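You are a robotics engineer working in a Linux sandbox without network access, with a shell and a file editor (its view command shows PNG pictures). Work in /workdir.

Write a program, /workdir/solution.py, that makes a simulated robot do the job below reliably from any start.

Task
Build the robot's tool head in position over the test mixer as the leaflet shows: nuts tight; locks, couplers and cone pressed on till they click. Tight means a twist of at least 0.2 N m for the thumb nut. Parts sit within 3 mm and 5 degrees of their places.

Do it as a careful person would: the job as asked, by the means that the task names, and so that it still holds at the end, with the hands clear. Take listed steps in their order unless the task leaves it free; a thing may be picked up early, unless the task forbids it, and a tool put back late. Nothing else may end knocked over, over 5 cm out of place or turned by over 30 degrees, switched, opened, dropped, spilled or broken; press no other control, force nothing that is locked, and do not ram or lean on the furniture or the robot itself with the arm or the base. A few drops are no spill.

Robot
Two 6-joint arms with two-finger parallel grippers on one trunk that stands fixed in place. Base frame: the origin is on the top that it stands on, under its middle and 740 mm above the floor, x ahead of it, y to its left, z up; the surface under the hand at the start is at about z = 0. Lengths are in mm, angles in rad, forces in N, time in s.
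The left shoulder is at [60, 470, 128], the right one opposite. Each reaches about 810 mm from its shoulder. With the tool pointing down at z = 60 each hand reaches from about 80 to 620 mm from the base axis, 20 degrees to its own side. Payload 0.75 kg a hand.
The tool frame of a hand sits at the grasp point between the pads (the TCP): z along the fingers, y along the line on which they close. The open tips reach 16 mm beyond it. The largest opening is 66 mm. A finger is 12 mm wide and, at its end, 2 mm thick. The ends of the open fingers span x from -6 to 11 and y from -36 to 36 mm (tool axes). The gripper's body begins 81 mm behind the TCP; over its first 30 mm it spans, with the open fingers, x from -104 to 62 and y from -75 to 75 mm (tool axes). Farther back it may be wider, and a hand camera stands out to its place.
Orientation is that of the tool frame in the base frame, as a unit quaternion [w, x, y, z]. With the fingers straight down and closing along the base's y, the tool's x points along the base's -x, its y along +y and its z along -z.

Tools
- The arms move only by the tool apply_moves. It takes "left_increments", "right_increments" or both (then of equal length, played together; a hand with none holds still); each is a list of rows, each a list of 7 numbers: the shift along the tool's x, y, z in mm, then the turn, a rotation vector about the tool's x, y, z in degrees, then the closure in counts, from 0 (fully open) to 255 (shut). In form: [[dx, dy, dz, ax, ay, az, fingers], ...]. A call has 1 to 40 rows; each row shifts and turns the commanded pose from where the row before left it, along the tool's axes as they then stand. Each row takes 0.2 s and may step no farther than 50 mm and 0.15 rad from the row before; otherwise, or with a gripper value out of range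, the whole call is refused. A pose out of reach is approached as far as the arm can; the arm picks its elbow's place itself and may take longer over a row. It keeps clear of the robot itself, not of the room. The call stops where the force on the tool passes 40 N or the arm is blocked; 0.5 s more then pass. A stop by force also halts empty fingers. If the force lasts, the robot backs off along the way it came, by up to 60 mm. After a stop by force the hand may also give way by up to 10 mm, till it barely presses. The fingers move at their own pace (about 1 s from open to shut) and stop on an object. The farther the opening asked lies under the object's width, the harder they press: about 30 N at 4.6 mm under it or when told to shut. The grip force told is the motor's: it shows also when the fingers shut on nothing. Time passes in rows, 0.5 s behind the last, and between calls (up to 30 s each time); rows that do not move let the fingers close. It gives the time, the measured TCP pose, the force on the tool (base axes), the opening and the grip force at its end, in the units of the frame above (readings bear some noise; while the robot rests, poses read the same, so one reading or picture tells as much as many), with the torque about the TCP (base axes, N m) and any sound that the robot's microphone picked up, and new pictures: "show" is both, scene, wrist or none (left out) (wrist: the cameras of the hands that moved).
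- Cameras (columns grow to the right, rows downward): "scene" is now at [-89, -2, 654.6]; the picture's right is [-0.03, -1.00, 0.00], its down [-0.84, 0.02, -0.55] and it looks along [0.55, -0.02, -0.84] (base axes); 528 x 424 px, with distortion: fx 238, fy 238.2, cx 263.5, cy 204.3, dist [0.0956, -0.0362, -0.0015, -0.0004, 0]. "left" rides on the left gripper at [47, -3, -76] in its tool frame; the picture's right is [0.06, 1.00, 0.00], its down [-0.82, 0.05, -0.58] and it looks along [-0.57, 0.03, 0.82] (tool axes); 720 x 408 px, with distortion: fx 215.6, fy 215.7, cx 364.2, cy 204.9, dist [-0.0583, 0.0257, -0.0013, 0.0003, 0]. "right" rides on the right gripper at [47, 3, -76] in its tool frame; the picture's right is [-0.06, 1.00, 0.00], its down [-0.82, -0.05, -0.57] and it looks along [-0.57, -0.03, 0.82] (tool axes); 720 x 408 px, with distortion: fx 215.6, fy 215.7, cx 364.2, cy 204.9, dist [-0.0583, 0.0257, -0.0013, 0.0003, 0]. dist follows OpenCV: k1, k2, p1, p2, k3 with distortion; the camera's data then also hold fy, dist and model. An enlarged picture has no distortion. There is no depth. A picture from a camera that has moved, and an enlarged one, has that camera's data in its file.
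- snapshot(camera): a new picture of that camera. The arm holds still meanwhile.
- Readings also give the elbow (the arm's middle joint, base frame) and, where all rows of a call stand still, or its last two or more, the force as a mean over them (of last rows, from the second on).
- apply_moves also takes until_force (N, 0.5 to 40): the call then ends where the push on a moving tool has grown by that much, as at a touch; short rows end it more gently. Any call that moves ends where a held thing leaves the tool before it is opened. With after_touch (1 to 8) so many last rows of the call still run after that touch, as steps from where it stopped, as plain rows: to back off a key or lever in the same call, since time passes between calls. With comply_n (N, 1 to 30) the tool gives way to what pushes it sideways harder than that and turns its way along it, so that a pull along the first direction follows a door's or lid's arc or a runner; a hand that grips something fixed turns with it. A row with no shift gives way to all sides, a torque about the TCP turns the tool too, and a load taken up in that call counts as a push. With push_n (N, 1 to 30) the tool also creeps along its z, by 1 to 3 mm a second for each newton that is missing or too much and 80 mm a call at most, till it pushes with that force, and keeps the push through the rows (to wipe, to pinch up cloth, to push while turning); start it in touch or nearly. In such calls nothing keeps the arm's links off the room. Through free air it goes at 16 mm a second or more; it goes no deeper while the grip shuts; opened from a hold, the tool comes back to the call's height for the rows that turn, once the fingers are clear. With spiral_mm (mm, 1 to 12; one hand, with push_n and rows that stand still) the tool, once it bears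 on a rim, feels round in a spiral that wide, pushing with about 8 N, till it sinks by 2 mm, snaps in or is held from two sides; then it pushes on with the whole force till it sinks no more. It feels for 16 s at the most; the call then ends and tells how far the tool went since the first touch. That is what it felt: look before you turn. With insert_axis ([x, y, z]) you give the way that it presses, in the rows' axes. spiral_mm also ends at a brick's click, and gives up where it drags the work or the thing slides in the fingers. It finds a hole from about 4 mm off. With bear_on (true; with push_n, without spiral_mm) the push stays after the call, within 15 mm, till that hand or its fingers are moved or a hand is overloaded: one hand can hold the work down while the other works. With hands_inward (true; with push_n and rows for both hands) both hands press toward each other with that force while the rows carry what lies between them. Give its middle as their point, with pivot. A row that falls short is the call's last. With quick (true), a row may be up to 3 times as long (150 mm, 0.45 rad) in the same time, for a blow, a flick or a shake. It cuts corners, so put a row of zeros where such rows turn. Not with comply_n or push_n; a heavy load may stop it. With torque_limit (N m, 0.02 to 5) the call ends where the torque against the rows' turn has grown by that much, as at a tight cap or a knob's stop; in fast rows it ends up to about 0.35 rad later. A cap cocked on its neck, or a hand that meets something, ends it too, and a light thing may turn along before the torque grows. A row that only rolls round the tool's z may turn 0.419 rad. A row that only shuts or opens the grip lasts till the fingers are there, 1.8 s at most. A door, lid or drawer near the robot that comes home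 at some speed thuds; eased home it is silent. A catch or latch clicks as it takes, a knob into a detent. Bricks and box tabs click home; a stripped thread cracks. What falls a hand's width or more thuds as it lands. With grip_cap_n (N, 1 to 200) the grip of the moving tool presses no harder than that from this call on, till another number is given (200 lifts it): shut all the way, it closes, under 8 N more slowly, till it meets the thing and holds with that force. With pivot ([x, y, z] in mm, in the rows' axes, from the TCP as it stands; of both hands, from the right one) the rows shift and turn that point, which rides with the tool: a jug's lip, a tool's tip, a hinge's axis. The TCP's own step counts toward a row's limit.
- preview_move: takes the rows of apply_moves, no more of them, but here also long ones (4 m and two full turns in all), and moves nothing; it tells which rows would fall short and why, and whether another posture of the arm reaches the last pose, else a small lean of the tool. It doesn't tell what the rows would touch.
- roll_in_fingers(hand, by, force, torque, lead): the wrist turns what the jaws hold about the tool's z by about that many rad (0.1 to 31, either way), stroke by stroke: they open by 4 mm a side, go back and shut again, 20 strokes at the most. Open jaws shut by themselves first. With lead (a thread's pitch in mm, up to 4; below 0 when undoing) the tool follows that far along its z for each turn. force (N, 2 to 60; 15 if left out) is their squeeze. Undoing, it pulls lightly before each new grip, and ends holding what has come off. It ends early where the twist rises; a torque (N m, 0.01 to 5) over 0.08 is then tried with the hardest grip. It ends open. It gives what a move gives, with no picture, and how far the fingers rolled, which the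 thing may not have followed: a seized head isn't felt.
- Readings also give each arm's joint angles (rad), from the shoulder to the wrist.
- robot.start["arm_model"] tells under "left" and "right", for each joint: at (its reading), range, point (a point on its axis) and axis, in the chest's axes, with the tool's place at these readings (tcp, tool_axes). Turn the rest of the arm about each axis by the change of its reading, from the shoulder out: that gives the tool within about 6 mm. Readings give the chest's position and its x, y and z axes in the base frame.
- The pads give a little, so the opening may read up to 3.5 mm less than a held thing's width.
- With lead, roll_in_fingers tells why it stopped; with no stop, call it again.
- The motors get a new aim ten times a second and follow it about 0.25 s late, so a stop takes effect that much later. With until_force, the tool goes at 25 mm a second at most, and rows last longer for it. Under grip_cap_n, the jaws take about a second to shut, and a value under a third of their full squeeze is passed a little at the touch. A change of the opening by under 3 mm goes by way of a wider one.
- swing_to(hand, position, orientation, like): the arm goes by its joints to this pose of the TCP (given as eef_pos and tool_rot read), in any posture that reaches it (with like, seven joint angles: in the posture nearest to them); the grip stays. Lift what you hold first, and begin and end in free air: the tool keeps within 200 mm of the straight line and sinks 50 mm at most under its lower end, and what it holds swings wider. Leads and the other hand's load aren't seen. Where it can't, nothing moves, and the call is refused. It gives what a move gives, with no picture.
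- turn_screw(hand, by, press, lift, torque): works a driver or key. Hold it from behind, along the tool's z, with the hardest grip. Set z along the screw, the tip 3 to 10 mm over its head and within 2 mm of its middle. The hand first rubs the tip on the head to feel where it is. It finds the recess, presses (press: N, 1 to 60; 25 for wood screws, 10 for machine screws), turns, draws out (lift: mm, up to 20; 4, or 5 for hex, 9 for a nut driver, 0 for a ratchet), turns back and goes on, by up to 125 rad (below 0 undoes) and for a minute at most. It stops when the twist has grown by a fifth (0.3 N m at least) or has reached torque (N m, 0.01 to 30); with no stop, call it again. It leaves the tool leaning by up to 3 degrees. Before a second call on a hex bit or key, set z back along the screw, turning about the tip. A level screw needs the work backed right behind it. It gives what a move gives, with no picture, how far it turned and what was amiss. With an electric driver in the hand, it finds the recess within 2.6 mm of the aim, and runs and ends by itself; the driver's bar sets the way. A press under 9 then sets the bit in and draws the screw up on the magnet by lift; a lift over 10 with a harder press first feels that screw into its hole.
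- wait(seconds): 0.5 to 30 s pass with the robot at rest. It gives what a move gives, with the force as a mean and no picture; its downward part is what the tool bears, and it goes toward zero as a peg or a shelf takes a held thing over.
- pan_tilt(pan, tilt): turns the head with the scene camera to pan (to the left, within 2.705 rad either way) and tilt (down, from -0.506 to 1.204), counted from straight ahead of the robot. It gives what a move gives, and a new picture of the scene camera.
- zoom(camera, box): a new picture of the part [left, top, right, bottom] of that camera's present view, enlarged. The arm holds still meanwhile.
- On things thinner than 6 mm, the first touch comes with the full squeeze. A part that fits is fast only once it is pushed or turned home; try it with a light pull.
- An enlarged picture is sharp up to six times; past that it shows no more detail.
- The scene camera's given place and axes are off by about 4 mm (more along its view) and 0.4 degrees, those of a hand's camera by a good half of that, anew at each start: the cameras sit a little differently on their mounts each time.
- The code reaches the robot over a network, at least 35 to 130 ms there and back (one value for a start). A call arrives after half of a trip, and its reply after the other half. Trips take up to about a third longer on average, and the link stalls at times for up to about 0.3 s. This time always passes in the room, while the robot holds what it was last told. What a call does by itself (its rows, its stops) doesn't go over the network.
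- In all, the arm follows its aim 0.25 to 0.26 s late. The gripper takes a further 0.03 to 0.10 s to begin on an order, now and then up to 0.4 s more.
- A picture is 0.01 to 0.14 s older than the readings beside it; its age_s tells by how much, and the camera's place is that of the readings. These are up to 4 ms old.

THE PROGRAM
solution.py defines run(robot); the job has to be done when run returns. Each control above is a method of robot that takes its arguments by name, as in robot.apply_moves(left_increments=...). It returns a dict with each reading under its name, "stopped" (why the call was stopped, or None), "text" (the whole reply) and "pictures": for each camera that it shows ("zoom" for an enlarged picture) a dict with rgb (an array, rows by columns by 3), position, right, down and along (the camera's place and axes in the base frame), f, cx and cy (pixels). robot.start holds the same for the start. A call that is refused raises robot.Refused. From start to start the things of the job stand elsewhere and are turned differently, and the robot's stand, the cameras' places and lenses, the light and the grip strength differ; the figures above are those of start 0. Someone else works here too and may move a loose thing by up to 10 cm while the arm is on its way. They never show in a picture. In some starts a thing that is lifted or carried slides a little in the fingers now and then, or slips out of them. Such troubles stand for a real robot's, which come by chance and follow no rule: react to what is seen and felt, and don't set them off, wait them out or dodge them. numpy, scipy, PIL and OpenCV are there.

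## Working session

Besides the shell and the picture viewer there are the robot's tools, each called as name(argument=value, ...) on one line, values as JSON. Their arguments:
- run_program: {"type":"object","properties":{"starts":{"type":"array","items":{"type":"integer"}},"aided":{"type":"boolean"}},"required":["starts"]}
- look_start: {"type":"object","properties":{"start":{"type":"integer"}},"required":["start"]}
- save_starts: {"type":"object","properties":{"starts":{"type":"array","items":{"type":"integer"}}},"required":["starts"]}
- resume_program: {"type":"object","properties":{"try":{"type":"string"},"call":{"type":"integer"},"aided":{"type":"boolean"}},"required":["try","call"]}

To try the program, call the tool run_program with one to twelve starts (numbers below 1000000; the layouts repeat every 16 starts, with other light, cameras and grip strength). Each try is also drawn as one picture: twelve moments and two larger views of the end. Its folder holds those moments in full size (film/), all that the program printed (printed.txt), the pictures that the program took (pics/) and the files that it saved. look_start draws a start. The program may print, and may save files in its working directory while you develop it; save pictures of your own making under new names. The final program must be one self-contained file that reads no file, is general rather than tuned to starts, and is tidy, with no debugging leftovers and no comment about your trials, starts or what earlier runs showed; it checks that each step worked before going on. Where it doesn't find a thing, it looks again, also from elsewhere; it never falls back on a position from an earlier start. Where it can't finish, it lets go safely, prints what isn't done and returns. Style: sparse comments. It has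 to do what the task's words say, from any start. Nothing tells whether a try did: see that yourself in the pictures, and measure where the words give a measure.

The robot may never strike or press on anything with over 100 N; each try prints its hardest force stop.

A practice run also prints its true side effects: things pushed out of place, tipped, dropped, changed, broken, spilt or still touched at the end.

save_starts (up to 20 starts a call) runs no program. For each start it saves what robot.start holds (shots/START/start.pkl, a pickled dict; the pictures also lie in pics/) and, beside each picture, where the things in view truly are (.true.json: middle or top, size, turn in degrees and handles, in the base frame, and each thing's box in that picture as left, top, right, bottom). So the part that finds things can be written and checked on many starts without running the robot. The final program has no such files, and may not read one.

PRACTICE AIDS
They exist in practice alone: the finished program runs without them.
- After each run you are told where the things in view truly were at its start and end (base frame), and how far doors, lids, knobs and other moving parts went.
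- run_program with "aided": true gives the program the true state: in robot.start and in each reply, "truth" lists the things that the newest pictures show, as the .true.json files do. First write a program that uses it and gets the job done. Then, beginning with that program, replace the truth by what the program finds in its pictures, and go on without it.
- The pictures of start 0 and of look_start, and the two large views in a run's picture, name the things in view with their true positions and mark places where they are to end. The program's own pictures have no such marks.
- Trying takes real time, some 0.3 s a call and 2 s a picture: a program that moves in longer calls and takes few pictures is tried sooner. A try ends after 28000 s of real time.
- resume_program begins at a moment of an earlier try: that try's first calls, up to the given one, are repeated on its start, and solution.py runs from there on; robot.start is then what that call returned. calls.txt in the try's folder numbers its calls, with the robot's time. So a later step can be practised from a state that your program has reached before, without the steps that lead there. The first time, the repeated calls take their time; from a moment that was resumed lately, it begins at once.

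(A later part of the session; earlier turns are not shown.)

run_program(starts=[0,1,2,3])

```text
start 0: the program ran to its end; ended at 124 s after 111 calls; force stops 0; side effects: none; picture: runs/010_start0/film.png
truly, at the start (base frame, mm): setting vial middle [157.0, 101.0, 31.0], turned -98.0 degrees; carrier plate middle [370.0, 206.0, 43.0], turned -95.0 degrees; gripper finger middle [265.0, -235.0, 35.0], turned -90.0 degrees; gripper finger middle [265.0, -290.0, 35.0], turned -90.0 degrees; gripper body middle [264.0, 251.0, 17.0], turned -95.0 degrees; finger sensor middle [325.0, -235.0, 23.0], turned -90.0 degrees; spacer sleeve middle [162.0, 383.0, 10.0], turned -127.0 degrees; finger sensor middle [325.0, -290.0, 23.0], turned -90.0 degrees; spacer sleeve middle [387.0, 334.0, 10.0], turned -66.0 degrees; flange bar middle [459.0, 194.0, 10.0], turned -88.0 degrees; air coupler middle [265.0, -355.0, 26.0], turned -90.0 degrees; thumb nut middle [231.0, -458.0, 7.0], turned -99.0 degrees; dock lock middle [417.0, -146.0, 9.0], turned -73.0 degrees; air coupler middle [325.0, -355.0, 26.0], turned -90.0 degrees; thumb nut middle [323.0, -507.0, 7.0], turned -100.0 degrees; dock lock middle [415.0, -317.0, 9.0], turned -114.0 degrees
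truly, at the end (base frame, mm): setting vial middle [157.0, 101.0, 31.0], turned -98.0 degrees; carrier plate middle [370.0, 206.0, 43.0], turned -95.0 degrees; gripper finger middle [265.0, -235.0, 35.0], turned -90.0 degrees; gripper finger middle [265.0, -290.0, 35.0], turned -90.0 degrees; gripper body middle [264.0, 251.0, 17.0], turned -95.0 degrees; finger sensor middle [325.0, -235.0, 23.0], turned -90.0 degrees; spacer sleeve middle [162.0, 383.0, 10.0], turned -127.0 degrees; finger sensor middle [325.0, -290.0, 23.0], turned -90.0 degrees; spacer sleeve middle [387.0, 334.0, 10.0], turned -66.0 degrees; flange bar middle [459.0, 194.0, 10.0], turned -88.0 degrees; air coupler middle [265.0, -355.0, 26.0], turned -90.0 degrees; thumb nut middle [231.0, -458.0, 7.0], turned -99.0 degrees; dock lock middle [417.0, -146.0, 9.0], turned -73.0 degrees; air coupler middle [325.0, -355.0, 26.0], turned -90.0 degrees; thumb nut middle [323.0, -507.0, 7.0], turned -100.0 degrees; dock lock middle [415.0, -317.0, 9.0], turned -114.0 degrees
 -47.7 -15.5   3.6  -3.9  -5. ]
left 1 2 [-0.5  0.1 -0.4] [0.1 0.1 0.1] [ 0.4 -5.7 -1.6  6.2 -0.6 -2.2] [ -5.3 -47.7 -16.    3.6  -3.9  -6.6]
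left 1 3 [ 1.3 -0.3  2.6] [-0.4 -0.  -0. ] [ 0.4 -5.7 -1.6  3.4 -0.6 -2.2] [ -3.2 -47.7 -11.1   2.4  -5.2  -4.7]
left 1 4 [ 0.4  0.  -1.2] [-0.1 -0.1  0. ] [ 0.7 -5.7 -6.   3.4  0.9 -0.8] [ -3.2 -47.7 -11.1   2.2  -0.4  -4.7]
left 1 5 [-0.2  0.7 -1.8] [ 0.3  0.1 -0.1] [ 0.9 -5.7 -6.   3.4  0.6  0.7] [ -3.2 -47.7 -14.1   2.4  -0.4  -4.7]
   down [-1.1 -0.5  1.7] [ 0.  -0.3 -0.4] [-0.9 -5.7 -2.2  5.   0.6  0.7] [ -3.2 -47.7 -14.1   2.4  -3.6  -1.6]
   down [-0.2 -0.1  3. ] [-0.1 -0.  -0.3] [-0.9 -5.7  5.5  3.1  0.6  3.9] [ -2.6 -47.7 -14.1   2.1 -10.8  -1.6]
   down [0.3 0.2 0.2] [0.1 0.1 0.1] [-0.4 -5.7  7.5  3.1  0.6  1.8] [ -2.6 -48.4 -14.1   2.1 -13.3  -1.6]
   down [ 0.8 -0.1 -0.8] [-0.2 -0.1  0.1] [ 0.1 -5.7  3.2  3.4  0.6  1.8] [ -2.6 -47.4 -14.1   2.1  -7.2  -0.9]
   down [0.6 0.1 1.7] [-0.2 -0.1  0.1] [ 0.5 -5.7  3.4  4.3  0.6  1.8] [ -2.6 -47.4 -14.1   2.1  -6.4  -1.9]
   down [ 0.2  0.5 -2. ] [0.2 0.1 0.3] [ 0.4 -5.5 -1.   5.9  0.6  1.8] [ -2.6 -47.4 -14.1   2.1  -3.4  -5.5]
left 2 0 [ 0.2  0.1 -4.2] [0.3 0.3 0.3] [ 0.8 -5.5 -1.   5.9  3.9 -1.4] [ -2.6 -47.4 -18.8   1.4  -3.4  -5.5]
left 2 1 [0.1 0.9 1.9] [ 0.1 -0.1  0. ] [ 1.  -5.5 -1.   5.9 -0.1 -1.4] [ -2.6 -45.8 -16.8   3.1  -3.4  -6.6]
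left 2 2 [-1.7  0.1  2. ] [-0.3  0.  -0.5] [ 0.8 -5.4 -3.7  0.8 -0.1  1.7] [ -2.6 -45.8 -16.8  -0.2  -2.7   0.2]
left 2 3 [ 0.3 -0.3  0.2] [0.3 0.1 0.1] [ 0.8 -9.5 -3.7  1.6 -7.4 -1.1] [ -2.7 -45.8  -8.2   0.6  -8.4  -2.1]
left 2 4 [ 0.7 -1.1  0.8] [-0.1 -0.1  0. ] [ 0.8 -9.5  3.7  2.4 -7.4 -1.1] [ -2.7 -49.2  -8.2   0.6 -10.9  -3.1]
left 2 5 [ 0.6 -0.4  1.1] [-0.1 -0.1  0. ] [ 0.8 -9.5  8.2  3.  -7.4 -1.1] [ -2.4 -50.5  -8.2   0.6 -12.7  -3.5]
   down [0.5 0.4 0.1] [-0.2 -0.1  0.2] [ 1.1 -9.5  3.3  3.9 -6.2 -1.1] [ -2.4 -47.9  -8.2   0.6  -7.8  -4.5]
   down [-0.1  0.4 -0.8] [ 0.  -0.2  0. ] [ 0.5 -7.5 -1.9  5.6 -3.1 -1.1] [ -2.4 -47.9  -8.2   0.6  -4.1  -4.5]
   down [-0.4  0.3 -0.6] [0.3 0.1 0.1] [ 0.5 -8.7 -0.3  7.  -3.1 -1.1] [ -3.  -47.9  -8.2   0.6  -7.5  -6.8]
   down [ 0.  -1.   1.2] [-0.2 -0.  -0.1] [ 0.5 -8.7  4.5  6.  -3.1 -1.1] [ -3.2 -47.9  -8.2   0.6  -8.8  -6.4]
   down [-0.1 -0.  -0.4] [ 0.  -0.1 -0.3] [ 0.5 -8.7  4.2  6.  -3.1 -0.1] [ -3.  -48.3  -8.2   0.6  -8.8  -1.7]
   down [ 0.1 -0.1  1.6] [-0.2 -0.2 -0.1] [ 0.4 -8.7  5.2  6.  -3.1  1.4] [ -3.  -47.   -8.2   1.2  -8.5  -1.7]
time 110.18968486785889

start 1: the program ran to its end; ended at 127 s after 111 calls; force stops 0; side effects: none; picture: runs/010_start1/film.png
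truly, at the start (base frame, mm): setting vial middle [181.0, 67.0, 31.0], turned -97.0 degrees; carrier plate middle [355.0, 135.0, 43.0], turned -92.0 degrees; gripper finger middle [265.0, -285.0, 35.0], turned -90.0 degrees; gripper finger middle [265.0, -340.0, 35.0], turned -90.0 degrees; gripper body middle [159.0, 186.0, 17.0], turned -82.0 degrees; finger sensor middle [325.0, -285.0, 23.0], turned -90.0 degrees; spacer sleeve middle [243.0, 325.0, 10.0], turned -66.0 degrees; finger sensor middle [325.0, -340.0, 23.0], turned -90.0 degrees; spacer sleeve middle [428.0, 238.0, 10.0], turned -54.0 degrees; flange bar middle [455.0, 41.0, 10.0], turned -92.0 degrees; air coupler middle [265.0, -405.0, 26.0], turned -90.0 degrees; thumb nut middle [177.0, -397.0, 7.0], turned -119.0 degrees; dock lock middle [410.0, -296.0, 9.0], turned -89.0 degrees; air coupler middle [325.0, -405.0, 26.0], turned -90.0 degrees; thumb nut middle [218.0, -533.0, 7.0], turned -87.0 degrees; dock lock middle [425.0, -217.0, 9.0], turned -100.0 degrees
truly, at the end (base frame, mm): setting vial middle [181.0, 67.0, 31.0], turned -97.0 degrees; carrier plate middle [355.0, 135.0, 43.0], turned -92.0 degrees; gripper finger middle [265.0, -285.0, 35.0], turned -90.0 degrees; gripper finger middle [265.0, -340.0, 35.0], turned -90.0 degrees; gripper body middle [159.0, 186.0, 17.0], turned -82.0 degrees; finger sensor middle [325.0, -285.0, 23.0], turned -90.0 degrees; spacer sleeve middle [243.0, 325.0, 10.0], turned -66.0 degrees; finger sensor middle [325.0, -340.0, 23.0], turned -90.0 degrees; spacer sleeve middle [428.0, 238.0, 10.0], turned -54.0 degrees; flange bar middle [455.0, 41.0, 10.0], turned -92.0 degrees; air coupler middle [265.0, -405.0, 26.0], turned -90.0 degrees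; thumb nut middle [177.0, -397.0, 7.0], turned -119.0 degrees; dock lock middle [410.0, -296.0, 9.0], turned -89.0 degrees; air coupler middle [325.0, -405.0, 26.0], turned -90.0 degrees; thumb nut middle [218.0, -533.0, 7.0], turned -87.0 degrees; dock lock middle [425.0, -217.0, 9.0], turned -100.0 degrees
5.7 -15.1   1.1  -4.7   0.7]
left 1 2 [ 1.5  0.2 -0.5] [ 0.1 -0.1  0.1] [ 2.3 -5.8 -3.5  2.6 -2.2  1.6] [ -1.5 -45.7 -12.6   1.6  -4.7   0.6]
left 1 3 [ 1.3  0.2 -0.2] [0.  0.  0.2] [ 3.9 -5.8 -2.2  2.4 -2.2  1.6] [ -1.5 -46.8 -12.6   1.4  -5.1   0. ]
left 1 4 [1.3 0.2 0.1] [0.  0.  0.2] [ 5.5 -5.8  0.   2.4 -2.2  1.6] [ -1.5 -47.9 -12.6   1.2  -6.2  -0.7]
left 1 5 [-1.1 -0.9  0.2] [-0.1  0.1 -0. ] [ 4.  -5.8  1.3  2.4 -2.2  1.6] [ -1.5 -48.6 -12.6   0.6  -6.1  -2.1]
   down [-0.1  0.  -0.5] [0.  0.  0.2] [ 4.  -5.8 -0.6  2.8 -2.2  1.6] [ -1.8 -48.1 -12.6   0.6  -4.4  -4.1]
   down [ 0.1  0.1 -0.2] [0.  0.  0.2] [ 4.  -5.8 -1.8  3.2 -2.2  1.6] [ -1.8 -48.1 -12.6   0.6  -3.4  -6. ]
   down [ 0.3 -0.1  1. ] [-0.1 -0.1  0. ] [ 4.  -5.8 -0.2  3.8 -2.2  1.6] [ -1.8 -48.1 -12.6   0.6  -4.   -6.2]
   down [ 0.4 -0.2  2.9] [-0.2 -0.2 -0.3] [ 4.  -5.8  5.3  4.1 -2.2  1.6] [ -1.8 -48.1 -12.6   0.6  -7.7  -3.1]
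   down [-0.8  0.  -1. ] [-0.1  0.2 -0.1] [ 4.4 -5.8  1.3 -0.2 -2.2  4.6] [ -1.8 -48.1 -12.6  -1.2  -5.2  -3.1]
   down [-1.   0.7 -0.2] [ 0.2  0.2 -0. ] [ 4.  -5.8 -0.7 -0.2 -2.2  4.2] [ -1.8 -48.1 -12.6  -1.8  -7.   -3.1]
left 2 0 [ 0.3  0.3 -1.9] [ 0.2 -0.  -0.1] [ 4.3 -5.8 -0.7 -0.2 -1.4  5.9] [ -1.8 -48.1 -14.4  -1.4  -7.   -3.1]
left 2 1 [0.3 0.1 2.2] [-0.3 -0.3 -0. ] [ 4.2 -5.8 -0.7  0.9  0.4  6.7] [ -1.8 -45.5 -14.8  -1.4  -7.   -3.1]
left 2 2 [ 0.6 -0.6  0.7] [-0.2 -0.2 -0. ] [ 4.2 -6.4 -0.7  1.4  1.7  7.8] [ -1.8 -45.5 -12.9  -1.4  -7.   -3.1]
left 2 3 [-0.1  0.6 -0.6] [0.3 0.1 0.1] [ 4.3 -6.4  0.2  2.4 -1.5  6.1] [ -1.8 -45.5 -12.9  -1.4  -7.   -3.1]
left 2 4 [ 0.3 -0.2 -1.4] [ 0.1 -0.2 -0.3] [ 4.4 -6.4  0.   2.6 -1.5  6.1] [ -1.8 -45.5 -12.9  -1.4  -6.2   1.4]
left 2 5 [ 0.1 -0.2 -1.5] [0.1 0.1 0.1] [ 4.4 -6.4  0.   2.4 -1.1  5.5] [ -1.8 -47.3 -12.9  -1.4  -6.2   1.4]
   down [ 0.1  0.3 -1.8] [0.  0.1 0.3] [ 4.3 -6.4 -6.3  2.9  0.8  5.5] [ -1.8 -46.  -12.9  -1.4  -0.8  -1.5]
   down [-0.1  0.1  1.4] [-0.1 -0.1  0.1] [ 4.3 -6.4 -5.9  3.7  0.8  5.5] [ -1.8 -46.  -12.9  -1.4  -0.8  -3.2]
   down [ 0.1 -0.1  1.8] [-0.1 -0.   0.2] [ 4.3 -5.9 -2.9  5.2  0.8  5.5] [ -2.1 -46.  -12.9  -1.4  -2.6  -6.5]
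   down [ 0.6 -0.2  1.7] [-0.2 -0.2  0. ] [ 4.3 -5.5 -0.3  6.2  0.8  5.5] [ -1.8 -46.  -12.9  -1.4  -3.   -7. ]
   down [-0.8  0.1 -0.6] [ 0.2  0.1 -0.1] [ 4.3 -6.5  0.8  5.6  0.8  5.5] [ -1.8 -46.  -12.9  -1.4  -5.9  -6.7]
   down [-0.2  0.2 -1. ] [ 0.2 -0.  -0.2] [ 4.3 -6.5  0.5  6.2  0.8  5.5] [ -2.1 -46.  -12.9  -1.4  -6.7  -5. ]
time 114.30579924583435

start 2: the program ran to its end; ended at 132 s after 111 calls; force stops 0; side effects: none; picture: runs/010_start2/film.png
truly, at the start (base frame, mm): setting vial middle [237.0, 107.0, 31.0], turned -95.0 degrees; carrier plate middle [348.0, 143.0, 43.0], turned -79.0 degrees; gripper finger middle [265.0, -285.0, 35.0], turned -90.0 degrees; gripper finger middle [265.0, -340.0, 35.0], turned -90.0 degrees; gripper body middle [147.0, 141.0, 17.0], turned -78.0 degrees; finger sensor middle [325.0, -285.0, 23.0], turned -90.0 degrees; spacer sleeve middle [385.0, 292.0, 10.0], turned -79.0 degrees; finger sensor middle [325.0, -340.0, 23.0], turned -90.0 degrees; spacer sleeve middle [202.0, 302.0, 10.0], turned -60.0 degrees; flange bar middle [491.0, 106.0, 10.0], turned -53.0 degrees; air coupler middle [265.0, -405.0, 26.0], turned -90.0 degrees; thumb nut middle [272.0, -529.0, 7.0], turned -113.0 degrees; dock lock middle [453.0, -266.0, 9.0], turned -98.0 degrees; air coupler middle [325.0, -405.0, 26.0], turned -90.0 degrees; thumb nut middle [370.0, -549.0, 7.0], turned -57.0 degrees; dock lock middle [377.0, -384.0, 9.0], turned -115.0 degrees
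truly, at the end (base frame, mm): setting vial middle [237.0, 107.0, 31.0], turned -95.0 degrees; carrier plate middle [348.0, 143.0, 43.0], turned -79.0 degrees; gripper finger middle [265.0, -285.0, 35.0], turned -90.0 degrees; gripper finger middle [265.0, -340.0, 35.0], turned -90.0 degrees; gripper body middle [147.0, 141.0, 17.0], turned -78.0 degrees; finger sensor middle [325.0, -285.0, 23.0], turned -90.0 degrees; spacer sleeve middle [385.0, 292.0, 10.0], turned -79.0 degrees; finger sensor middle [325.0, -340.0, 23.0], turned -90.0 degrees; spacer sleeve middle [202.0, 302.0, 10.0], turned -60.0 degrees; flange bar middle [491.0, 106.0, 10.0], turned -53.0 degrees; air coupler middle [265.0, -405.0, 26.0], turned -90.0 degrees; thumb nut middle [272.0, -529.0, 7.0], turned -113.0 degrees; dock lock middle [453.0, -266.0, 9.0], turned -98.0 degrees; air coupler middle [325.0, -405.0, 26.0], turned -90.0 degrees; thumb nut middle [370.0, -549.0, 7.0], turned -57.0 degrees; dock lock middle [377.0, -384.0, 9.0], turned -115.0 degrees
0.4   0.7]
left 1 2 [ 0.  -0.4  0. ] [0.  0.  0.2] [ 2.8 -1.  -9.   3.3  3.9  3.1] [ -1.  -47.4 -21.5  -1.3   0.4   0.7]
left 1 3 [-0.4 -0.3 -1.7] [0.1 0.1 0.1] [  2.8  -1.  -10.7   3.3   3.9   3.1] [ -1.6 -47.4 -21.5  -1.3   1.8  -0.4]
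left 1 4 [1.1 0.5 0.5] [-0.2 -0.2  0. ] [  2.8  -1.  -10.7   3.3   6.9   3.1] [ -0.3 -47.4 -24.3  -1.3   1.8   1.4]
left 1 5 [ 0.7 -0.4  3. ] [-0.3 -0.2 -0. ] [  3.5  -0.3 -10.7   2.9   6.3   4.1] [ -0.3 -47.4 -20.2  -1.3   1.8   1.4]
   down [ 1.  -0.7  1. ] [0.  0.  0.2] [ 4.1 -3.7 -2.5  3.6  6.3  4.1] [ -0.3 -47.4 -20.2  -1.3  -2.7  -1.3]
   down [-0.4  0.3 -0.6] [-0.1 -0.2 -0.3] [ 4.  -3.7 -7.9  2.7  6.3  5.4] [ -0.3 -45.2 -20.2  -1.3   1.2   3.8]
   down [ 0.6  0.6 -0.5] [ 0.  -0.1  0.2] [  4.   -2.5 -12.3   3.3   6.3   4. ] [ -0.3 -45.2 -20.2  -1.3   4.7   3. ]
   down [0.3 0.5 0.9] [0.3 0.1 0.1] [ 4.4 -4.  -6.5  4.6  6.3  4. ] [ -0.3 -45.2 -20.2  -1.3  -2.5   0.7]
   down [ 0.2 -0.8  1.6] [-0.3 -0.2 -0.2] [ 4.4 -4.  -5.4  3.7  6.3  5. ] [ -0.3 -45.2 -20.2  -1.3  -0.2   4. ]
   down [ 0.  -0.7  0.5] [-0.2 -0.  -0.1] [ 4.4 -4.  -4.   3.7  6.3  6.4] [ -0.3 -45.2 -20.2  -1.3   0.7   4. ]
left 2 0 [-0.2 -0.9  3.8] [-0.1 -0.2 -0.3] [ 3.8 -4.  -2.3  3.7 -2.9  7.3] [ -0.3 -47.8  -7.2  -0.5  -4.5   4. ]
left 2 1 [ 1.1 -0.6  1.9] [-0.3  0.1  0.1] [ 3.8 -4.   4.3  1.  -2.9  7.5] [  1.4 -49.7  -7.2  -0.5  -7.2   4. ]
left 2 2 [ 0.8  0.3 -0.4] [-0.1 -0.1  0. ] [ 4.8 -4.   1.8  1.  -2.9  9.1] [  1.4 -49.   -7.2  -0.7  -4.4   4. ]
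left 2 3 [-0.2 -0.  -0.1] [-0.1 -0.1  0. ] [ 4.3 -4.   1.8  1.  -0.1  9.1] [  1.4 -49.   -9.9  -0.3  -4.4   4. ]
left 2 4 [ 0.2 -0.1 -1.2] [0.  0.3 0.6] [ 4.3 -4.   1.8  0.8  2.3  1.7] [  1.5 -49.  -11.9  -0.3  -4.4   0.2]
left 2 5 [-0.3  0.1  0.7] [ 0.1 -0.2 -0.3] [ 4.3 -4.   1.8  1.  -0.5  3.5] [  1.5 -49.   -9.4  -0.   -4.4   2.5]
   down [-0.1  0.1 -0.2] [ 0.1 -0.1  0.1] [ 4.3 -4.   1.9  3.1 -0.5  1.3] [  0.8 -49.   -9.4  -0.   -4.7   0.3]
   down [0.  0.2 0.1] [0.3 0.  0.1] [ 4.3 -4.   7.6  6.2 -0.5  1.3] [  0.2 -49.   -9.4  -0.  -11.2  -3.2]
   down [ 0.3  0.3 -2. ] [ 0.2 -0.1  0.3] [ 4.3 -4.   3.7  9.9 -0.5  1.3] [ -0.5 -49.   -9.4  -0.   -7.7  -6.8]
   down [-2.2 -0.5  0.6] [-0.5  0.3 -0.2] [ 4.3 -4.  -3.9  2.   1.1  1.3] [ -1.1 -44.9  -9.4  -0.9  -1.   -2.2]
   down [0.9 1.2 0.6] [ 0.  -0.5  0.1] [ 4.3  0.1 -3.9  5.4  4.   0.6] [ -1.2 -44.9 -15.    4.4   3.   -2.2]
   down [-1.   0.9 -2.5] [0.3 0.5 0.1] [ 4.3  0.1 -8.7  2.6  4.   0.6] [ -1.  -44.9 -15.    1.6   2.8  -3.8]
time 116.73715925216675

start 3: the program ran to its end; ended at 130 s after 111 calls; force stops 0; side effects: none; picture: runs/010_start3/film.png
truly, at the start (base frame, mm): setting vial middle [240.0, 61.0, 31.0], turned -91.0 degrees; carrier plate middle [325.0, 120.0, 43.0], turned -81.0 degrees; gripper finger middle [265.0, -285.0, 35.0], turned -90.0 degrees; gripper finger middle [265.0, -340.0, 35.0], turned -90.0 degrees; gripper body middle [141.0, 107.0, 17.0], turned -77.0 degrees; finger sensor middle [325.0, -285.0, 23.0], turned -90.0 degrees; spacer sleeve middle [225.0, 192.0, 10.0], turned -98.0 degrees; finger sensor middle [325.0, -340.0, 23.0], turned -90.0 degrees; spacer sleeve middle [242.0, 273.0, 10.0], turned -121.0 degrees; flange bar middle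 [497.0, 56.0, 10.0], turned -128.0 degrees; air coupler middle [265.0, -405.0, 26.0], turned -90.0 degrees; thumb nut middle [171.0, -398.0, 7.0], turned -116.0 degrees; dock lock middle [436.0, -196.0, 9.0], turned -55.0 degrees; air coupler middle [325.0, -405.0, 26.0], turned -90.0 degrees; thumb nut middle [205.0, -453.0, 7.0], turned -57.0 degrees; dock lock middle [438.0, -295.0, 9.0], turned -73.0 degrees
truly, at the end (base frame, mm): setting vial middle [240.0, 61.0, 31.0], turned -91.0 degrees; carrier plate middle [325.0, 120.0, 43.0], turned -81.0 degrees; gripper finger middle [265.0, -285.0, 35.0], turned -90.0 degrees; gripper finger middle [265.0, -340.0, 35.0], turned -90.0 degrees; gripper body middle [141.0, 107.0, 17.0], turned -77.0 degrees; finger sensor middle [325.0, -285.0, 23.0], turned -90.0 degrees; spacer sleeve middle [225.0, 192.0, 10.0], turned -98.0 degrees; finger sensor middle [325.0, -340.0, 23.0], turned -90.0 degrees; spacer sleeve middle [242.0, 273.0, 10.0], turned -121.0 degrees; flange bar middle [497.0, 56.0, 10.0], turned -128.0 degrees; air coupler middle [265.0, -405.0, 26.0], turned -90.0 degrees; thumb nut middle [171.0, -398.0, 7.0], turned -116.0 degrees; dock lock middle [436.0, -196.0, 9.0], turned -55.0 degrees; air coupler middle [325.0, -405.0, 26.0], turned -90.0 degrees; thumb nut middle [205.0, -453.0, 7.0], turned -57.0 degrees; dock lock middle [438.0, -295.0, 9.0], turned -73.0 degrees
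  -2.4   1. ]
left 1 2 [-0.7  1.4  0.3] [0.2 0.  0.1] [ 2.9 -7.1 -6.5  1.8  3.   6.5] [  1.1 -42.  -14.7  -2.2  -3.1  -0.6]
left 1 3 [ 0.  -0.3  1.1] [-0.3 -0.3  0.2] [ 2.9 -3.4 -6.5  3.8  5.8  6.5] [  0.1 -42.  -19.8  -2.2   4.   -1.9]
left 1 4 [-1.4  0.7  1.1] [ 0.2 -0.  -0.3] [ 2.9 -2.5 -6.5  4.2 -0.2  6.5] [ -0.9 -42.  -17.8  -2.2  -1.2  -0. ]
left 1 5 [ 0.   0.6 -1.3] [ 0.   0.3 -0.1] [  2.9  -2.1 -10.2  -0.5  -0.1   9.7] [  0.9 -42.  -17.8  -2.4  -1.1  -0. ]
   down [-0.1  0.2  0.6] [ 0.1  0.4 -0. ] [ 4.3 -2.1 -4.7 -0.5 -0.1  9.4] [  0.9 -42.  -17.8  -6.3  -7.9  -0. ]
   down [ 1.  -1.1 -1.5] [-0.1 -0.3  0.3] [ 3.2 -2.1 -6.   0.2  0.9  9.4] [  0.9 -43.5 -17.8  -1.6  -1.5  -3. ]
   down [-0.5 -0.2  0.3] [-0.1 -0.1 -0.2] [ 3.2 -2.1 -7.6 -0.1  1.   9.4] [  0.3 -42.4 -17.8  -1.6  -0.   -0.2]
   down [-0.6  0.1  2. ] [ 0.  0. -0.] [ 3.2 -2.1 -4.6  0.7  1.   7.6] [ -0.4 -42.4 -17.8  -1.6  -3.7  -0.2]
   down [ 0.2 -0.7  1.9] [ 0.  0. -0.] [ 3.2 -2.1  3.7  1.5  1.   7.6] [ -0.6 -42.4 -17.8  -1.6  -9.5  -2.1]
   down [ 1.1 -0.5 -0.8] [ 0.1  0.2 -0.1] [ 3.2 -2.1 10.1 -1.4  1.   7.6] [  1.3 -47.1 -17.8  -2.4 -14.   -0.3]
left 2 0 [1.  0.3 3.2] [-0.2  0.2 -0. ] [ 5.6 -2.1 10.1 -1.4 -6.1  8.7] [  1.3 -48.   -9.6  -5.5 -14.   -0.3]
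left 2 1 [ 0.1  0.4 -1.6] [ 0.  -0.1  0.2] [ 5.1 -2.1  2.8 -1.4 -5.3  7.3] [  1.3 -45.8  -9.6  -3.5  -7.6  -0.3]
left 2 2 [ 1.9 -1.3 -2.7] [ 0.  -0.  -0.2] [ 5.1 -8.5  2.8 -2.8 -4.1  7.3] [  3.  -45.8  -5.   -3.8  -7.6   4.1]
left 2 3 [ 1.7 -0.3 -2.4] [ 0.4 -0.   0.3] [ 5.6 -8.5  9.2  0.6 -8.1  3.4] [  3.  -51.9  -5.   -0.4  -9.1   2.4]
left 2 4 [ 0.  -0.3 -1. ] [ 0.2  0.1 -0. ] [ 5.3 -8.5 13.5  1.5 -8.1  3.4] [  3.  -55.3  -5.   -0.4 -12.9   1.3]
left 2 5 [-0.1  0.2  0.1] [ 0.2 -0.  -0.1] [ 5.3 -8.5 16.4  2.7 -8.1  3.4] [  2.8 -56.5  -5.   -0.4 -16.6   1.2]
   down [0.1 0.2 0. ] [-0.2 -0.3  0.2] [ 5.3 -8.5  9.7  5.5 -6.9  3.4] [  1.9 -52.9  -5.   -0.4  -9.4   0.1]
   down [-1.1  1.5 -4.1] [0.2 0.4 0.2] [ 5.3 -5.3 -4.6  2.4  0.3  3.4] [  2.2 -52.9  -9.   -0.4  -9.4   0.3]
   down [-1.  -0.3 -2.9] [ 0.1  0.1 -0. ] [ 4.  -5.7 -4.6  2.4  5.3  3.4] [  2.2 -52.9 -14.7  -0.9  -9.4   0.6]
   down [-0.8 -1.3  0.1] [-0.2 -0.  -0.2] [ 4.  -5.7 -2.4  1.5  5.3  3.4] [  0.9 -52.9 -14.7  -0.9  -8.3   1.5]
   down [-0.7 -0.   3.2] [-0.6 -0.3 -0.1] [ 4.  -5.7 -8.4  0.1  5.3  4.8] [  0.3 -46.3 -14.7  -0.9  -1.4   3.8]
   down [-0.6  0.5  0.7] [ 0.1 -0.1  0.1] [ 4.  -4.  -9.3  1.9  4.2  1.9] [ -0.8 -46.3 -14.7   0.9  -1.4   0.9]
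time 117.56886529922485
```

```bash
cd /workdir; cat runs/010_start0/printed.txt; tail -qn1 runs/010_start*/printed.txt
```

```text
step 1 [  1.5  -3.  -12.5   4.9   0.6  -4.4] [ 0.8  5.  -5.3  1.5  6.  -2. ] [289.  -79.8 190. ] [-7.9, -13.9, -6.1]
step 1 [  1.1  -1.9 -10.4   6.9   2.4  -3.8] [ 2.2  5.4 -5.8  1.5  6.2 -0.6] [288.5 -79.4 190. ] [-3.7, -6.6, 0.4]
step 1 [-0.  -1.3 -8.8  8.9  5.3 -3.9] [ 4.3  6.3 -5.9  1.5  5.4  1.5] [287.8 -78.7 189.6] [-2.0, -5.0, 0.2]
step 1 [ 1.5 -2.5 -6.6  1.1  3.6 -1.3] [ 3.8  9.1 -6.6 11.3  9.1  0.9] [286.1 -78.2 188.6] [-2.4, -2.2, 1.4]
step 1 [ 2.7 -4.4 -6.7  0.6  0.9  0.9] [ 3.6 12.5 -5.  13.9 13.7  0.7] [285.2 -78.9 186.6] [-2.2, -6.2, -0.6]
step 1 [ 2.9 -4.3 -3.2  2.   0.3  2.2] [ 4.4 13.8 -7.  14.4 16.3  1.5] [284.8 -78.7 186.6] [2.0, 1.1, 3.8]
step 1 [ 1.2 -3.9 -4.7  4.9  2.1  1.5] [ 7.1 14.9 -4.  13.6 16.5  4.1] [283.6 -78.7 185.2] [-2.4, -6.0, -0.8]
step 1 [ 0.6 -3.4 -3.5  6.3  3.4  1.9] [ 8.7 15.9 -3.7 14.1 17.2  5.7] [282.8 -78.4 184.7] [1.9, 2.5, 5.3]
step 1 [ 0.9 -6.1  0.8  1.3 -3.7  3.1] [ 9.4 20.1 -6.6 21.2 26.3  6.5] [280.8 -78.4 183.7] [-3.6, -6.4, -0.3]
step 1 [ 1.5 -5.   0.6  4.7 -2.   4.8] [ 9.8 20.5 -4.8 19.8 26.6  6.8] [280.7 -78.8 183. ] [1.2, 1.0, 4.2]
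step 1 [ 1.4 -3.8 -1.9  6.1  2.4  5.7] [10.9 20.8 -0.8 20.3 24.2  7.9] [280.  -78.8 181.7] [3.2, 2.9, 5.8]
step 1 [ 2.  -3.8 -1.3  3.9 -0.3  0.3] [11.3 22.4  0.1 24.6 28.9 15.3] [278.6 -79.2 180.8] [-2.9, -4.8, 0.5]
step 1 [ 1.8 -3.7  0.5  5.2  0.9 -0.3] [12.5 23.7 -0.2 25.2 29.7 17.9] [278.  -78.9 180.3] [1.3, 0.9, 3.4]
step 1 [ 1.7 -5.  -0.1  3.1  0.6  0.7] [13.6 26.5  1.8 29.3 32.  18.9] [276.5 -78.9 178.5] [-2.3, -5.6, 0.4]
step 1 [ 2.  -4.9  2.8  4.5  0.7  1.9] [14.3 27.9  0.5 29.9 33.9 19.7] [276.1 -78.7 178.3] [-1.2, -1.0, 1.3]
step 1 [ 3.4 -2.6  0.2  1.6  3.2  5.8] [13.9 27.1  4.6 34.8 33.4 17.8] [275.  -79.  177.5] [-0.8, -2.6, 1.0]
step -1 [ 1.1 -8.8  1.3 -0.  -1.6  2. ] [14.7 31.1  1.2 33.5 35.2 18.6] [275.2 -78.5 176.7] [0.7, 1.2, 4.3]
step -1 [ -0.4 -10.2  -2.5  -3.   -3.9  -1. ] [14.7 30.2  2.8 33.5 34.5 18.6] [275.1 -78.7 176.6] [-6.6, -10.1, -5.0]
step -1 [ -0.7 -13.2  -4.   -1.6  -6.2  -2.8] [13.5 30.9  2.  29.  33.8 17.4] [276.5 -79.1 176.5] [-2.5, -3.9, 0.1]
step -1 [ -2.  -13.6  -8.7  -3.   -2.7  -6.9] [13.3 29.2  4.4 27.4 27.3 18.6] [277.2 -78.7 176.5] [-2.6, -4.6, -1.7]
step -1 [ -1.2 -17.4  -8.2  -3.1  -5.7   0.7] [11.  30.7  1.7 24.5 27.3  7.9] [278.9 -78.9 176.6] [-3.9, -5.8, -2.7]
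step -1 [ -2.3 -19.2  -8.   -0.5   1.4  -1.8] [10.6 30.2 -0.8 18.9 17.3  7.4] [281.3 -77.4 177.4] [-0.8, -0.3, -0.5]
step -1 [ -2.2 -20.8  -9.5  -2.9  -1.1  -4.7] [ 9.1 29.5 -1.5 18.4 16.8  7.3] [282.1 -77.6 177.9] [-5.6, -8.1, -6.4]
step -1 [ -2.  -23.6  -9.3  -1.8   1.2  -4.6] [ 7.3 30.1 -4.  14.2 11.4  4.2] [284.3 -77.  178.3] [1.1, 1.9, -0.3]
step -1 [ -2.7 -24.4  -9.6  -3.8  -1.3  -9.7] [ 6.5 28.7 -5.9 13.2 10.9  6.3] [285.  -76.9 179.5] [-4.8, -7.9, -6.8]
step -1 [ -1.6 -28.8  -8.   -2.7  -7.2  -1.7] [ 3.9 30.8 -9.7  9.1 13.8 -4.7] [286.9 -77.6 179.7] [-3.4, -4.7, -5.6]
step -1 [ -0.  -29.2 -11.5  -3.1  -1.   -3.1] [ 0.9 29.  -8.5  6.5  4.7 -6.3] [289.3 -77.3 180.1] [-3.3, -4.9, -5.2]
step -1 [ -0.7 -29.9 -12.1  -4.6  -1.5  -3.8] [ -0.   27.4 -10.1   5.    2.1  -8.6] [290.3 -77.  181.3] [-0.1, 1.1, -3.3]
step -1 [ -1.7 -33.9 -10.5   0.3  -0.2   2. ] [ -0.5  29.2 -13.9  -2.9  -2.2 -17.4] [292.7 -76.4 181.6] [0.4, 3.7, -1.5]
step -1 [ -0.4 -34.5  -9.3  -5.1  -1.6   1.9] [ -3.3  27.5 -17.4  -0.5  -3.8 -20.3] [293.9 -76.  183.4] [-1.8, -3.3, -7.1]
step -1 [ -1.8 -36.7  -9.9   1.6  -0.4  -1.2] [ -3.4  27.5 -19.  -10.2  -8.  -20.2] [296.2 -76.  183.9] [4.9, 6.2, -0.4]
step -1 [ -3.  -38.9  -9.   -0.9  -4.7  -3.9] [ -3.7  27.4 -22.2 -10.7  -6.7 -20.5] [296.6 -75.8 184.9] [-1.5, -0.9, -5.3]
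right 0 0 [-0.2  1.5  1.5] [ 0.2 -0.  -0.3] [ 1.  -0.4  5.4  4.   0.7  0.8] [ -2.  -45.2 -10.6  -3.   -5.3  -6.2]
right 0 1 [ 0.2 -0.1 -0.5] [-0.1 -0.1  0.2] [ 1.  -0.4  4.7  4.   0.7  0.8] [ -2.3 -45.5 -10.6  -1.6  -4.6  -4.5]
right 0 2 [ 0.1 -0.4  0.8] [ 0.2  0.2 -0.1] [ 1.  -0.4  4.7  1.3  0.2  1.4] [ -0.8 -44.3 -10.6  -1.6  -4.6  -4.5]
right 0 3 [0.6 0.1 1.1] [ 0.3 -0.  -0.2] [ 2.6 -0.4  4.7  1.3  0.2  0.9] [ -0.8 -44.3 -10.4  -3.7  -3.   -4.5]
right 0 4 [ 1.2  0.4 -2. ] [-0.1 -0.1  0.3] [ 3.2 -3.2  4.7  1.3  3.   1.7] [ -0.8 -44.3 -10.4  -2.3  -3.    0. ]
right 0 5 [0.1 0.  1.7] [ 0.2 -0.   0.3] [ 3.7 -3.2  4.7  0.3  1.4  6.1] [ -0.8 -43.1  -8.2  -2.3  -3.    0. ]
   down [-0.2 -0.3  1.7] [-0.  -0.2 -0.2] [ 2.8 -3.2  6.1  0.3  1.4  3.3] [ -0.8 -43.1  -8.2  -0.7  -5.1   0. ]
   down [-0.4 -0.1 -2.3] [-0.2  0.1 -0.2] [ 2.8 -5.   3.3  1.   1.4  3.3] [ -1.6 -43.1  -8.2  -0.7  -3.7  -2.8]
   down [-0.5 -0.6 -1.5] [-0.3  0.2  0.3] [ 2.8 -5.   2.   1.3  1.4  3.3] [ -2.  -43.1  -8.2  -0.7  -5.3   0.8]
   down [-0.  -0.1 -0.2] [ 0.   0.  -0.2] [ 2.8 -5.   1.3  1.3  1.4  1.3] [ -2.  -42.9  -8.2  -0.7  -4.8   0.3]
   down [ 0.7  0.2 -0.7] [ 0.2 -0.1 -0.1] [ 2.8 -5.  -1.5  1.3  2.2  1.3] [ -2.  -42.9  -8.2  -0.7   0.3   0.3]
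   down [0.6 0.4 1.2] [ 0.2 -0.  -0.1] [ 3.6 -5.2  1.7  1.3  2.2  1.3] [ -2.  -42.9  -8.2  -1.7  -0.9   0.3]
right 1 0 [ 0.  -1.  -1.6] [-0.3  0.2  0. ] [ 3.6 -5.2  1.7  1.3  0.9  1.3] [ -1.3 -44.1 -10.2  -1.4  -0.9   0.3]
right 1 1 [0.3 0.5 0.9] [0. 0. 0.] [ 3.7 -5.2  1.7  1.3  0.9  1.3] [ -1.3 -45.6  -5.8  -1.4  -3.8   0.3]
right 1 2 [-0.2  0.5  2.1] [ 0.3 -0.2  0. ] [ 3.1 -5.2  2.9  1.3  0.9  0.8] [ -1.3 -43.2  -5.8  -1.4  -3.   -0.2]
right 1 3 [-0.6 -0.4  0.2] [-0.  -0.2  0.1] [ 3.1 -2.8 -0.3  1.3  2.7  0.8] [ -2.6 -43.2  -5.8   0.3  -3.   -0.5]
right 1 4 [-0.7 -0.9 -2.8] [-0.5  0.3  0.1] [ 3.1 -5.3 -0.3  0.9  0.9  0.8] [ -2.6 -43.2  -8.6  -0.1  -3.   -0.2]
right 1 5 [1.5 0.  0.5] [-0.  -0.2 -0.2] [ 3.1 -5.3 -0.3  1.9  0.9  0.1] [ -1.4 -44.4  -5.5   0.9  -3.8  -0.9]
   down [0.6 0.4 2.3] [ 0.4  0.1 -0.1] [ 5.1 -5.3  3.3 -1.5  0.9  0.5] [ -1.4 -43.2  -5.5  -2.5  -4.8  -0.5]
   down [-0.8  0.4  0. ] [ 0.1 -0.1  0.3] [ 3.6 -5.3  1.6 -1.5  0.9  2.9] [ -1.4 -43.2  -5.5  -2.5  -2.9  -0.5]
   down [0.2 0.1 0.5] [ 0.2 -0.   0.1] [ 3.6 -4.6  1.6 -2.5  0.9  4.6] [ -0.7 -43.2  -5.5  -3.5  -2.   -0.5]
   down [-0.6  0.4  1.4] [ 0.   0.2 -0.2] [ 3.2 -5.2  5.9 -2.5  0.9  2.3] [ -0.7 -43.2  -5.5  -5.2  -6.6  -0.5]
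   down [ 0.  -0.1 -0.5] [ 0.   0.  -0.2] [ 3.2 -5.2  4.6 -2.5  0.9  2.3] [ -0.6 -43.2  -5.5  -5.2  -5.4  -2.4]
   down [ 0.2  0.3 -1.4] [ 0.1 -0.1  0.2] [ 3.2 -5.5  1.6 -2.5  1.   2.3] [ -0.6 -43.2  -5.5  -4.8  -0.9  -0.6]
right 2 0 [-0.9 -0.4 -1.6] [-0.2  0.   0.4] [ 1.9 -4.5  1.6 -1.5  3.5  5.9] [ -0.6 -43.2 -10.6  -4.8  -0.9  -0.6]
right 2 1 [-0.3 -0.  -0.5] [-0.3  0.  -0.2] [ 1.9 -6.6  1.6  0.5  0.2  2.7] [ -1.9 -43.2  -8.7  -4.8  -1.1  -0.6]
right 2 2 [ 0.9 -0.  -0.3] [-0.1  0.1 -0.2] [ 1.9 -6.6  4.2  0.2  0.2  2.7] [ -0.6 -45.4  -8.7  -4.8  -2.9  -1.2]
right 2 3 [ 1.4 -0.5 -0.1] [-0.2 -0.1  0.2] [ 3.1 -6.6  7.3  0.2  0.2  3.1] [ -0.6 -47.6  -8.7  -2.5  -5.8   1.9]
right 2 4 [-0.8  0.3  0.3] [ 0.1 -0.1  0.2] [ 1.7 -6.6  5.7  0.5  0.2  3.7] [ -0.6 -46.   -8.7  -2.5  -4.4   1.9]
right 2 5 [-0.7  0.3  0.4] [ 0.1 -0.1 -0.1] [ 1.7 -6.6  5.7  0.9  1.4  1.4] [ -1.9 -46.   -9.8  -2.5  -4.4   0.4]
   down [ 0.2 -0.1 -0.9] [ 0.   0.2 -0.1] [ 1.7 -7.3  4.7 -0.8  1.4  1.4] [ -0.8 -46.   -9.8  -2.5  -3.6   0.4]
   down [ 0.1 -0.3  0.5] [ 0.   0.2 -0.1] [ 2.8 -7.3  5.9 -0.8  1.4  1.5] [ -0.8 -46.   -9.8  -4.2  -5.9   0.4]
   down [-0.3 -0.5 -1.6] [ 0.   0.2 -0.1] [ 3.6 -7.3  1.1 -0.8  1.4  1.4] [ -0.8 -46.   -9.8  -5.9  -2.8   0.4]
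   down [-0.  -0.1  0.8] [ 0.1 -0.1 -0.2] [ 3.5 -5.9  0.8 -0.8  1.4  1.4] [ -0.8 -46.   -9.8  -5.5  -2.5  -1.7]
   down [0.2 0.5 1.1] [ 0.2 -0.1 -0.2] [ 3.5 -4.8  1.7 -1.5  1.4  1.4] [ -0.8 -46.   -9.8  -5.5  -1.5  -3.5]
   down [-0.   0.2  1.5] [-0.2  0.   0.3] [ 2.9 -6.1  7.2 -1.5  1.4  1.4] [ -0.8 -46.   -9.8  -4.5  -7.4  -0.2]
left 0 0 [-1.  -0.4 -7.3] [ 0.8  0.4 -0. ] [ 0.8 -2.3 -2.4  4.9  5.6  3.5] [ -3.4 -40.5 -22.1  -3.   -4.   -3.2]
left 0 1 [ 0.7 -1.6  0.4] [-0.3 -0.1 -0.1] [ 0.8 -2.3 -2.4  4.1  5.6  3.5] [ -3.3 -43.7 -16.7  -3.   -3.   -2.1]
left 0 2 [-0.9  1.6 -1.4] [0.4 0.3 0. ] [ 0.8 -2.3 -6.   4.1  2.2  2.4] [ -3.3 -42.5 -16.7  -3.   -3.   -2.1]
left 0 3 [0.7 0.9 1.3] [ 0.1 -0.2  0.1] [ 0.8 -2.3 -6.   4.1  2.2  2.4] [ -3.3 -42.5 -15.9   0.8  -4.9  -4.2]
left 0 4 [-0.4 -0.6 -1.6] [ 0.   0.1 -0.4] [ 0.9 -4.5 -6.   1.   2.2  2.9] [ -3.3 -42.5 -15.9   0.   -4.3   0.9]
left 0 5 [-0.4  0.6 -2.4] [0.4 0.3 0.2] [ 0.8 -4.5 -6.5  1.  -0.7 -0.5] [ -3.3 -44.6 -15.9   0.   -4.3  -1.5]
   down [ 1.1 -0.7  1.7] [ 0.  -0.1  0.2] [ 0.8 -4.5  2.6  3.9 -0.7 -0.5] [ -3.3 -47.6 -15.9   0.   -8.9  -5.4]
   down [ 1.1 -0.3  0.7] [ 0.  -0.2  0.4] [ 0.8 -4.5  5.3  9.1 -0.7 -0.5] [ -3.3 -48.3 -15.9   0.   -8.5 -11.3]
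   down [-0.7  0.4  1.3] [ 0.1  0.  -0.2] [ 0.8 -4.5  7.7  8.7 -0.7 -0.5] [ -3.5 -47.7 -15.9   0.  -12.8 -10.4]
   down [ 0.2 -0.1 -1.3] [-0.2 -0.1 -0.2] [ 0.8 -4.5  3.1  5.9 -0.7 -0.5] [ -2.8 -47.7 -15.9   0.   -7.6  -4.7]
   down [ 0.5  0.5 -1.2] [ 0.1 -0.2  0.1] [ 0.4 -4.5 -0.9  5.9 -0.7 -1.9] [ -2.8 -47.7 -15.9   3.5  -4.   -4.7]
   down [-0.3  0.1  0.1] [ 0.  0. -0.] [ 0.4 -4.5 -1.6  6.  -0.7 -1.9] [ -3.1 -47.7 -15.9   3.5  -3.9  -5. ]
left 1 0 [-0.6 -0.7 -0.7] [ 0.  -0.  -0.2] [ 0.4 -5.7 -1.6  6.   0.1 -0.6] [ -4.1 -47.7 -15.5   3.4  -3.9  -5. ]
left 1 1 [-0.7  0.1 -0.7] [0.1 0.1 0.1] [ 0.4 -5.7 -1.6  6.   0.2 -2.2] [ -4.8 -47.7 -15.5   3.6  -3.9  -5. ]
left 1 2 [-0.5  0.1 -0.4] [0.1 0.1 0.1] [ 0.4 -5.7 -1.6  6.2 -0.6 -2.2] [ -5.3 -47.7 -16.    3.6  -3.9  -6.6]
left 1 3 [ 1.3 -0.3  2.6] [-0.4 -0.  -0. ] [ 0.4 -5.7 -1.6  3.4 -0.6 -2.2] [ -3.2 -47.7 -11.1   2.4  -5.2  -4.7]
left 1 4 [ 0.4  0.  -1.2] [-0.1 -0.1  0. ] [ 0.7 -5.7 -6.   3.4  0.9 -0.8] [ -3.2 -47.7 -11.1   2.2  -0.4  -4.7]
left 1 5 [-0.2  0.7 -1.8] [ 0.3  0.1 -0.1] [ 0.9 -5.7 -6.   3.4  0.6  0.7] [ -3.2 -47.7 -14.1   2.4  -0.4  -4.7]
   down [-1.1 -0.5  1.7] [ 0.  -0.3 -0.4] [-0.9 -5.7 -2.2  5.   0.6  0.7] [ -3.2 -47.7 -14.1   2.4  -3.6  -1.6]
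   down [-0.2 -0.1  3. ] [-0.1 -0.  -0.3] [-0.9 -5.7  5.5  3.1  0.6  3.9] [ -2.6 -47.7 -14.1   2.1 -10.8  -1.6]
   down [0.3 0.2 0.2] [0.1 0.1 0.1] [-0.4 -5.7  7.5  3.1  0.6  1.8] [ -2.6 -48.4 -14.1   2.1 -13.3  -1.6]
   down [ 0.8 -0.1 -0.8] [-0.2 -0.1  0.1] [ 0.1 -5.7  3.2  3.4  0.6  1.8] [ -2.6 -47.4 -14.1   2.1  -7.2  -0.9]
   down [0.6 0.1 1.7] [-0.2 -0.1  0.1] [ 0.5 -5.7  3.4  4.3  0.6  1.8] [ -2.6 -47.4 -14.1   2.1  -6.4  -1.9]
   down [ 0.2  0.5 -2. ] [0.2 0.1 0.3] [ 0.4 -5.5 -1.   5.9  0.6  1.8] [ -2.6 -47.4 -14.1   2.1  -3.4  -5.5]
left 2 0 [ 0.2  0.1 -4.2] [0.3 0.3 0.3] [ 0.8 -5.5 -1.   5.9  3.9 -1.4] [ -2.6 -47.4 -18.8   1.4  -3.4  -5.5]
left 2 1 [0.1 0.9 1.9] [ 0.1 -0.1  0. ] [ 1.  -5.5 -1.   5.9 -0.1 -1.4] [ -2.6 -45.8 -16.8   3.1  -3.4  -6.6]
left 2 2 [-1.7  0.1  2. ] [-0.3  0.  -0.5] [ 0.8 -5.4 -3.7  0.8 -0.1  1.7] [ -2.6 -45.8 -16.8  -0.2  -2.7   0.2]
left 2 3 [ 0.3 -0.3  0.2] [0.3 0.1 0.1] [ 0.8 -9.5 -3.7  1.6 -7.4 -1.1] [ -2.7 -45.8  -8.2   0.6  -8.4  -2.1]
left 2 4 [ 0.7 -1.1  0.8] [-0.1 -0.1  0. ] [ 0.8 -9.5  3.7  2.4 -7.4 -1.1] [ -2.7 -49.2  -8.2   0.6 -10.9  -3.1]
left 2 5 [ 0.6 -0.4  1.1] [-0.1 -0.1  0. ] [ 0.8 -9.5  8.2  3.  -7.4 -1.1] [ -2.4 -50.5  -8.2   0.6 -12.7  -3.5]
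   down [0.5 0.4 0.1] [-0.2 -0.1  0.2] [ 1.1 -9.5  3.3  3.9 -6.2 -1.1] [ -2.4 -47.9  -8.2   0.6  -7.8  -4.5]
   down [-0.1  0.4 -0.8] [ 0.  -0.2  0. ] [ 0.5 -7.5 -1.9  5.6 -3.1 -1.1] [ -2.4 -47.9  -8.2   0.6  -4.1  -4.5]
   down [-0.4  0.3 -0.6] [0.3 0.1 0.1] [ 0.5 -8.7 -0.3  7.  -3.1 -1.1] [ -3.  -47.9  -8.2   0.6  -7.5  -6.8]
   down [ 0.  -1.   1.2] [-0.2 -0.  -0.1] [ 0.5 -8.7  4.5  6.  -3.1 -1.1] [ -3.2 -47.9  -8.2   0.6  -8.8  -6.4]
   down [-0.1 -0.  -0.4] [ 0.  -0.1 -0.3] [ 0.5 -8.7  4.2  6.  -3.1 -0.1] [ -3.  -48.3  -8.2   0.6  -8.8  -1.7]
   down [ 0.1 -0.1  1.6] [-0.2 -0.2 -0.1] [ 0.4 -8.7  5.2  6.  -3.1  1.4] [ -3.  -47.   -8.2   1.2  -8.5  -1.7]
time 110.18968486785889
time 110.18968486785889
time 114.30579924583435
time 116.73715925216675
time 117.56886529922485
```

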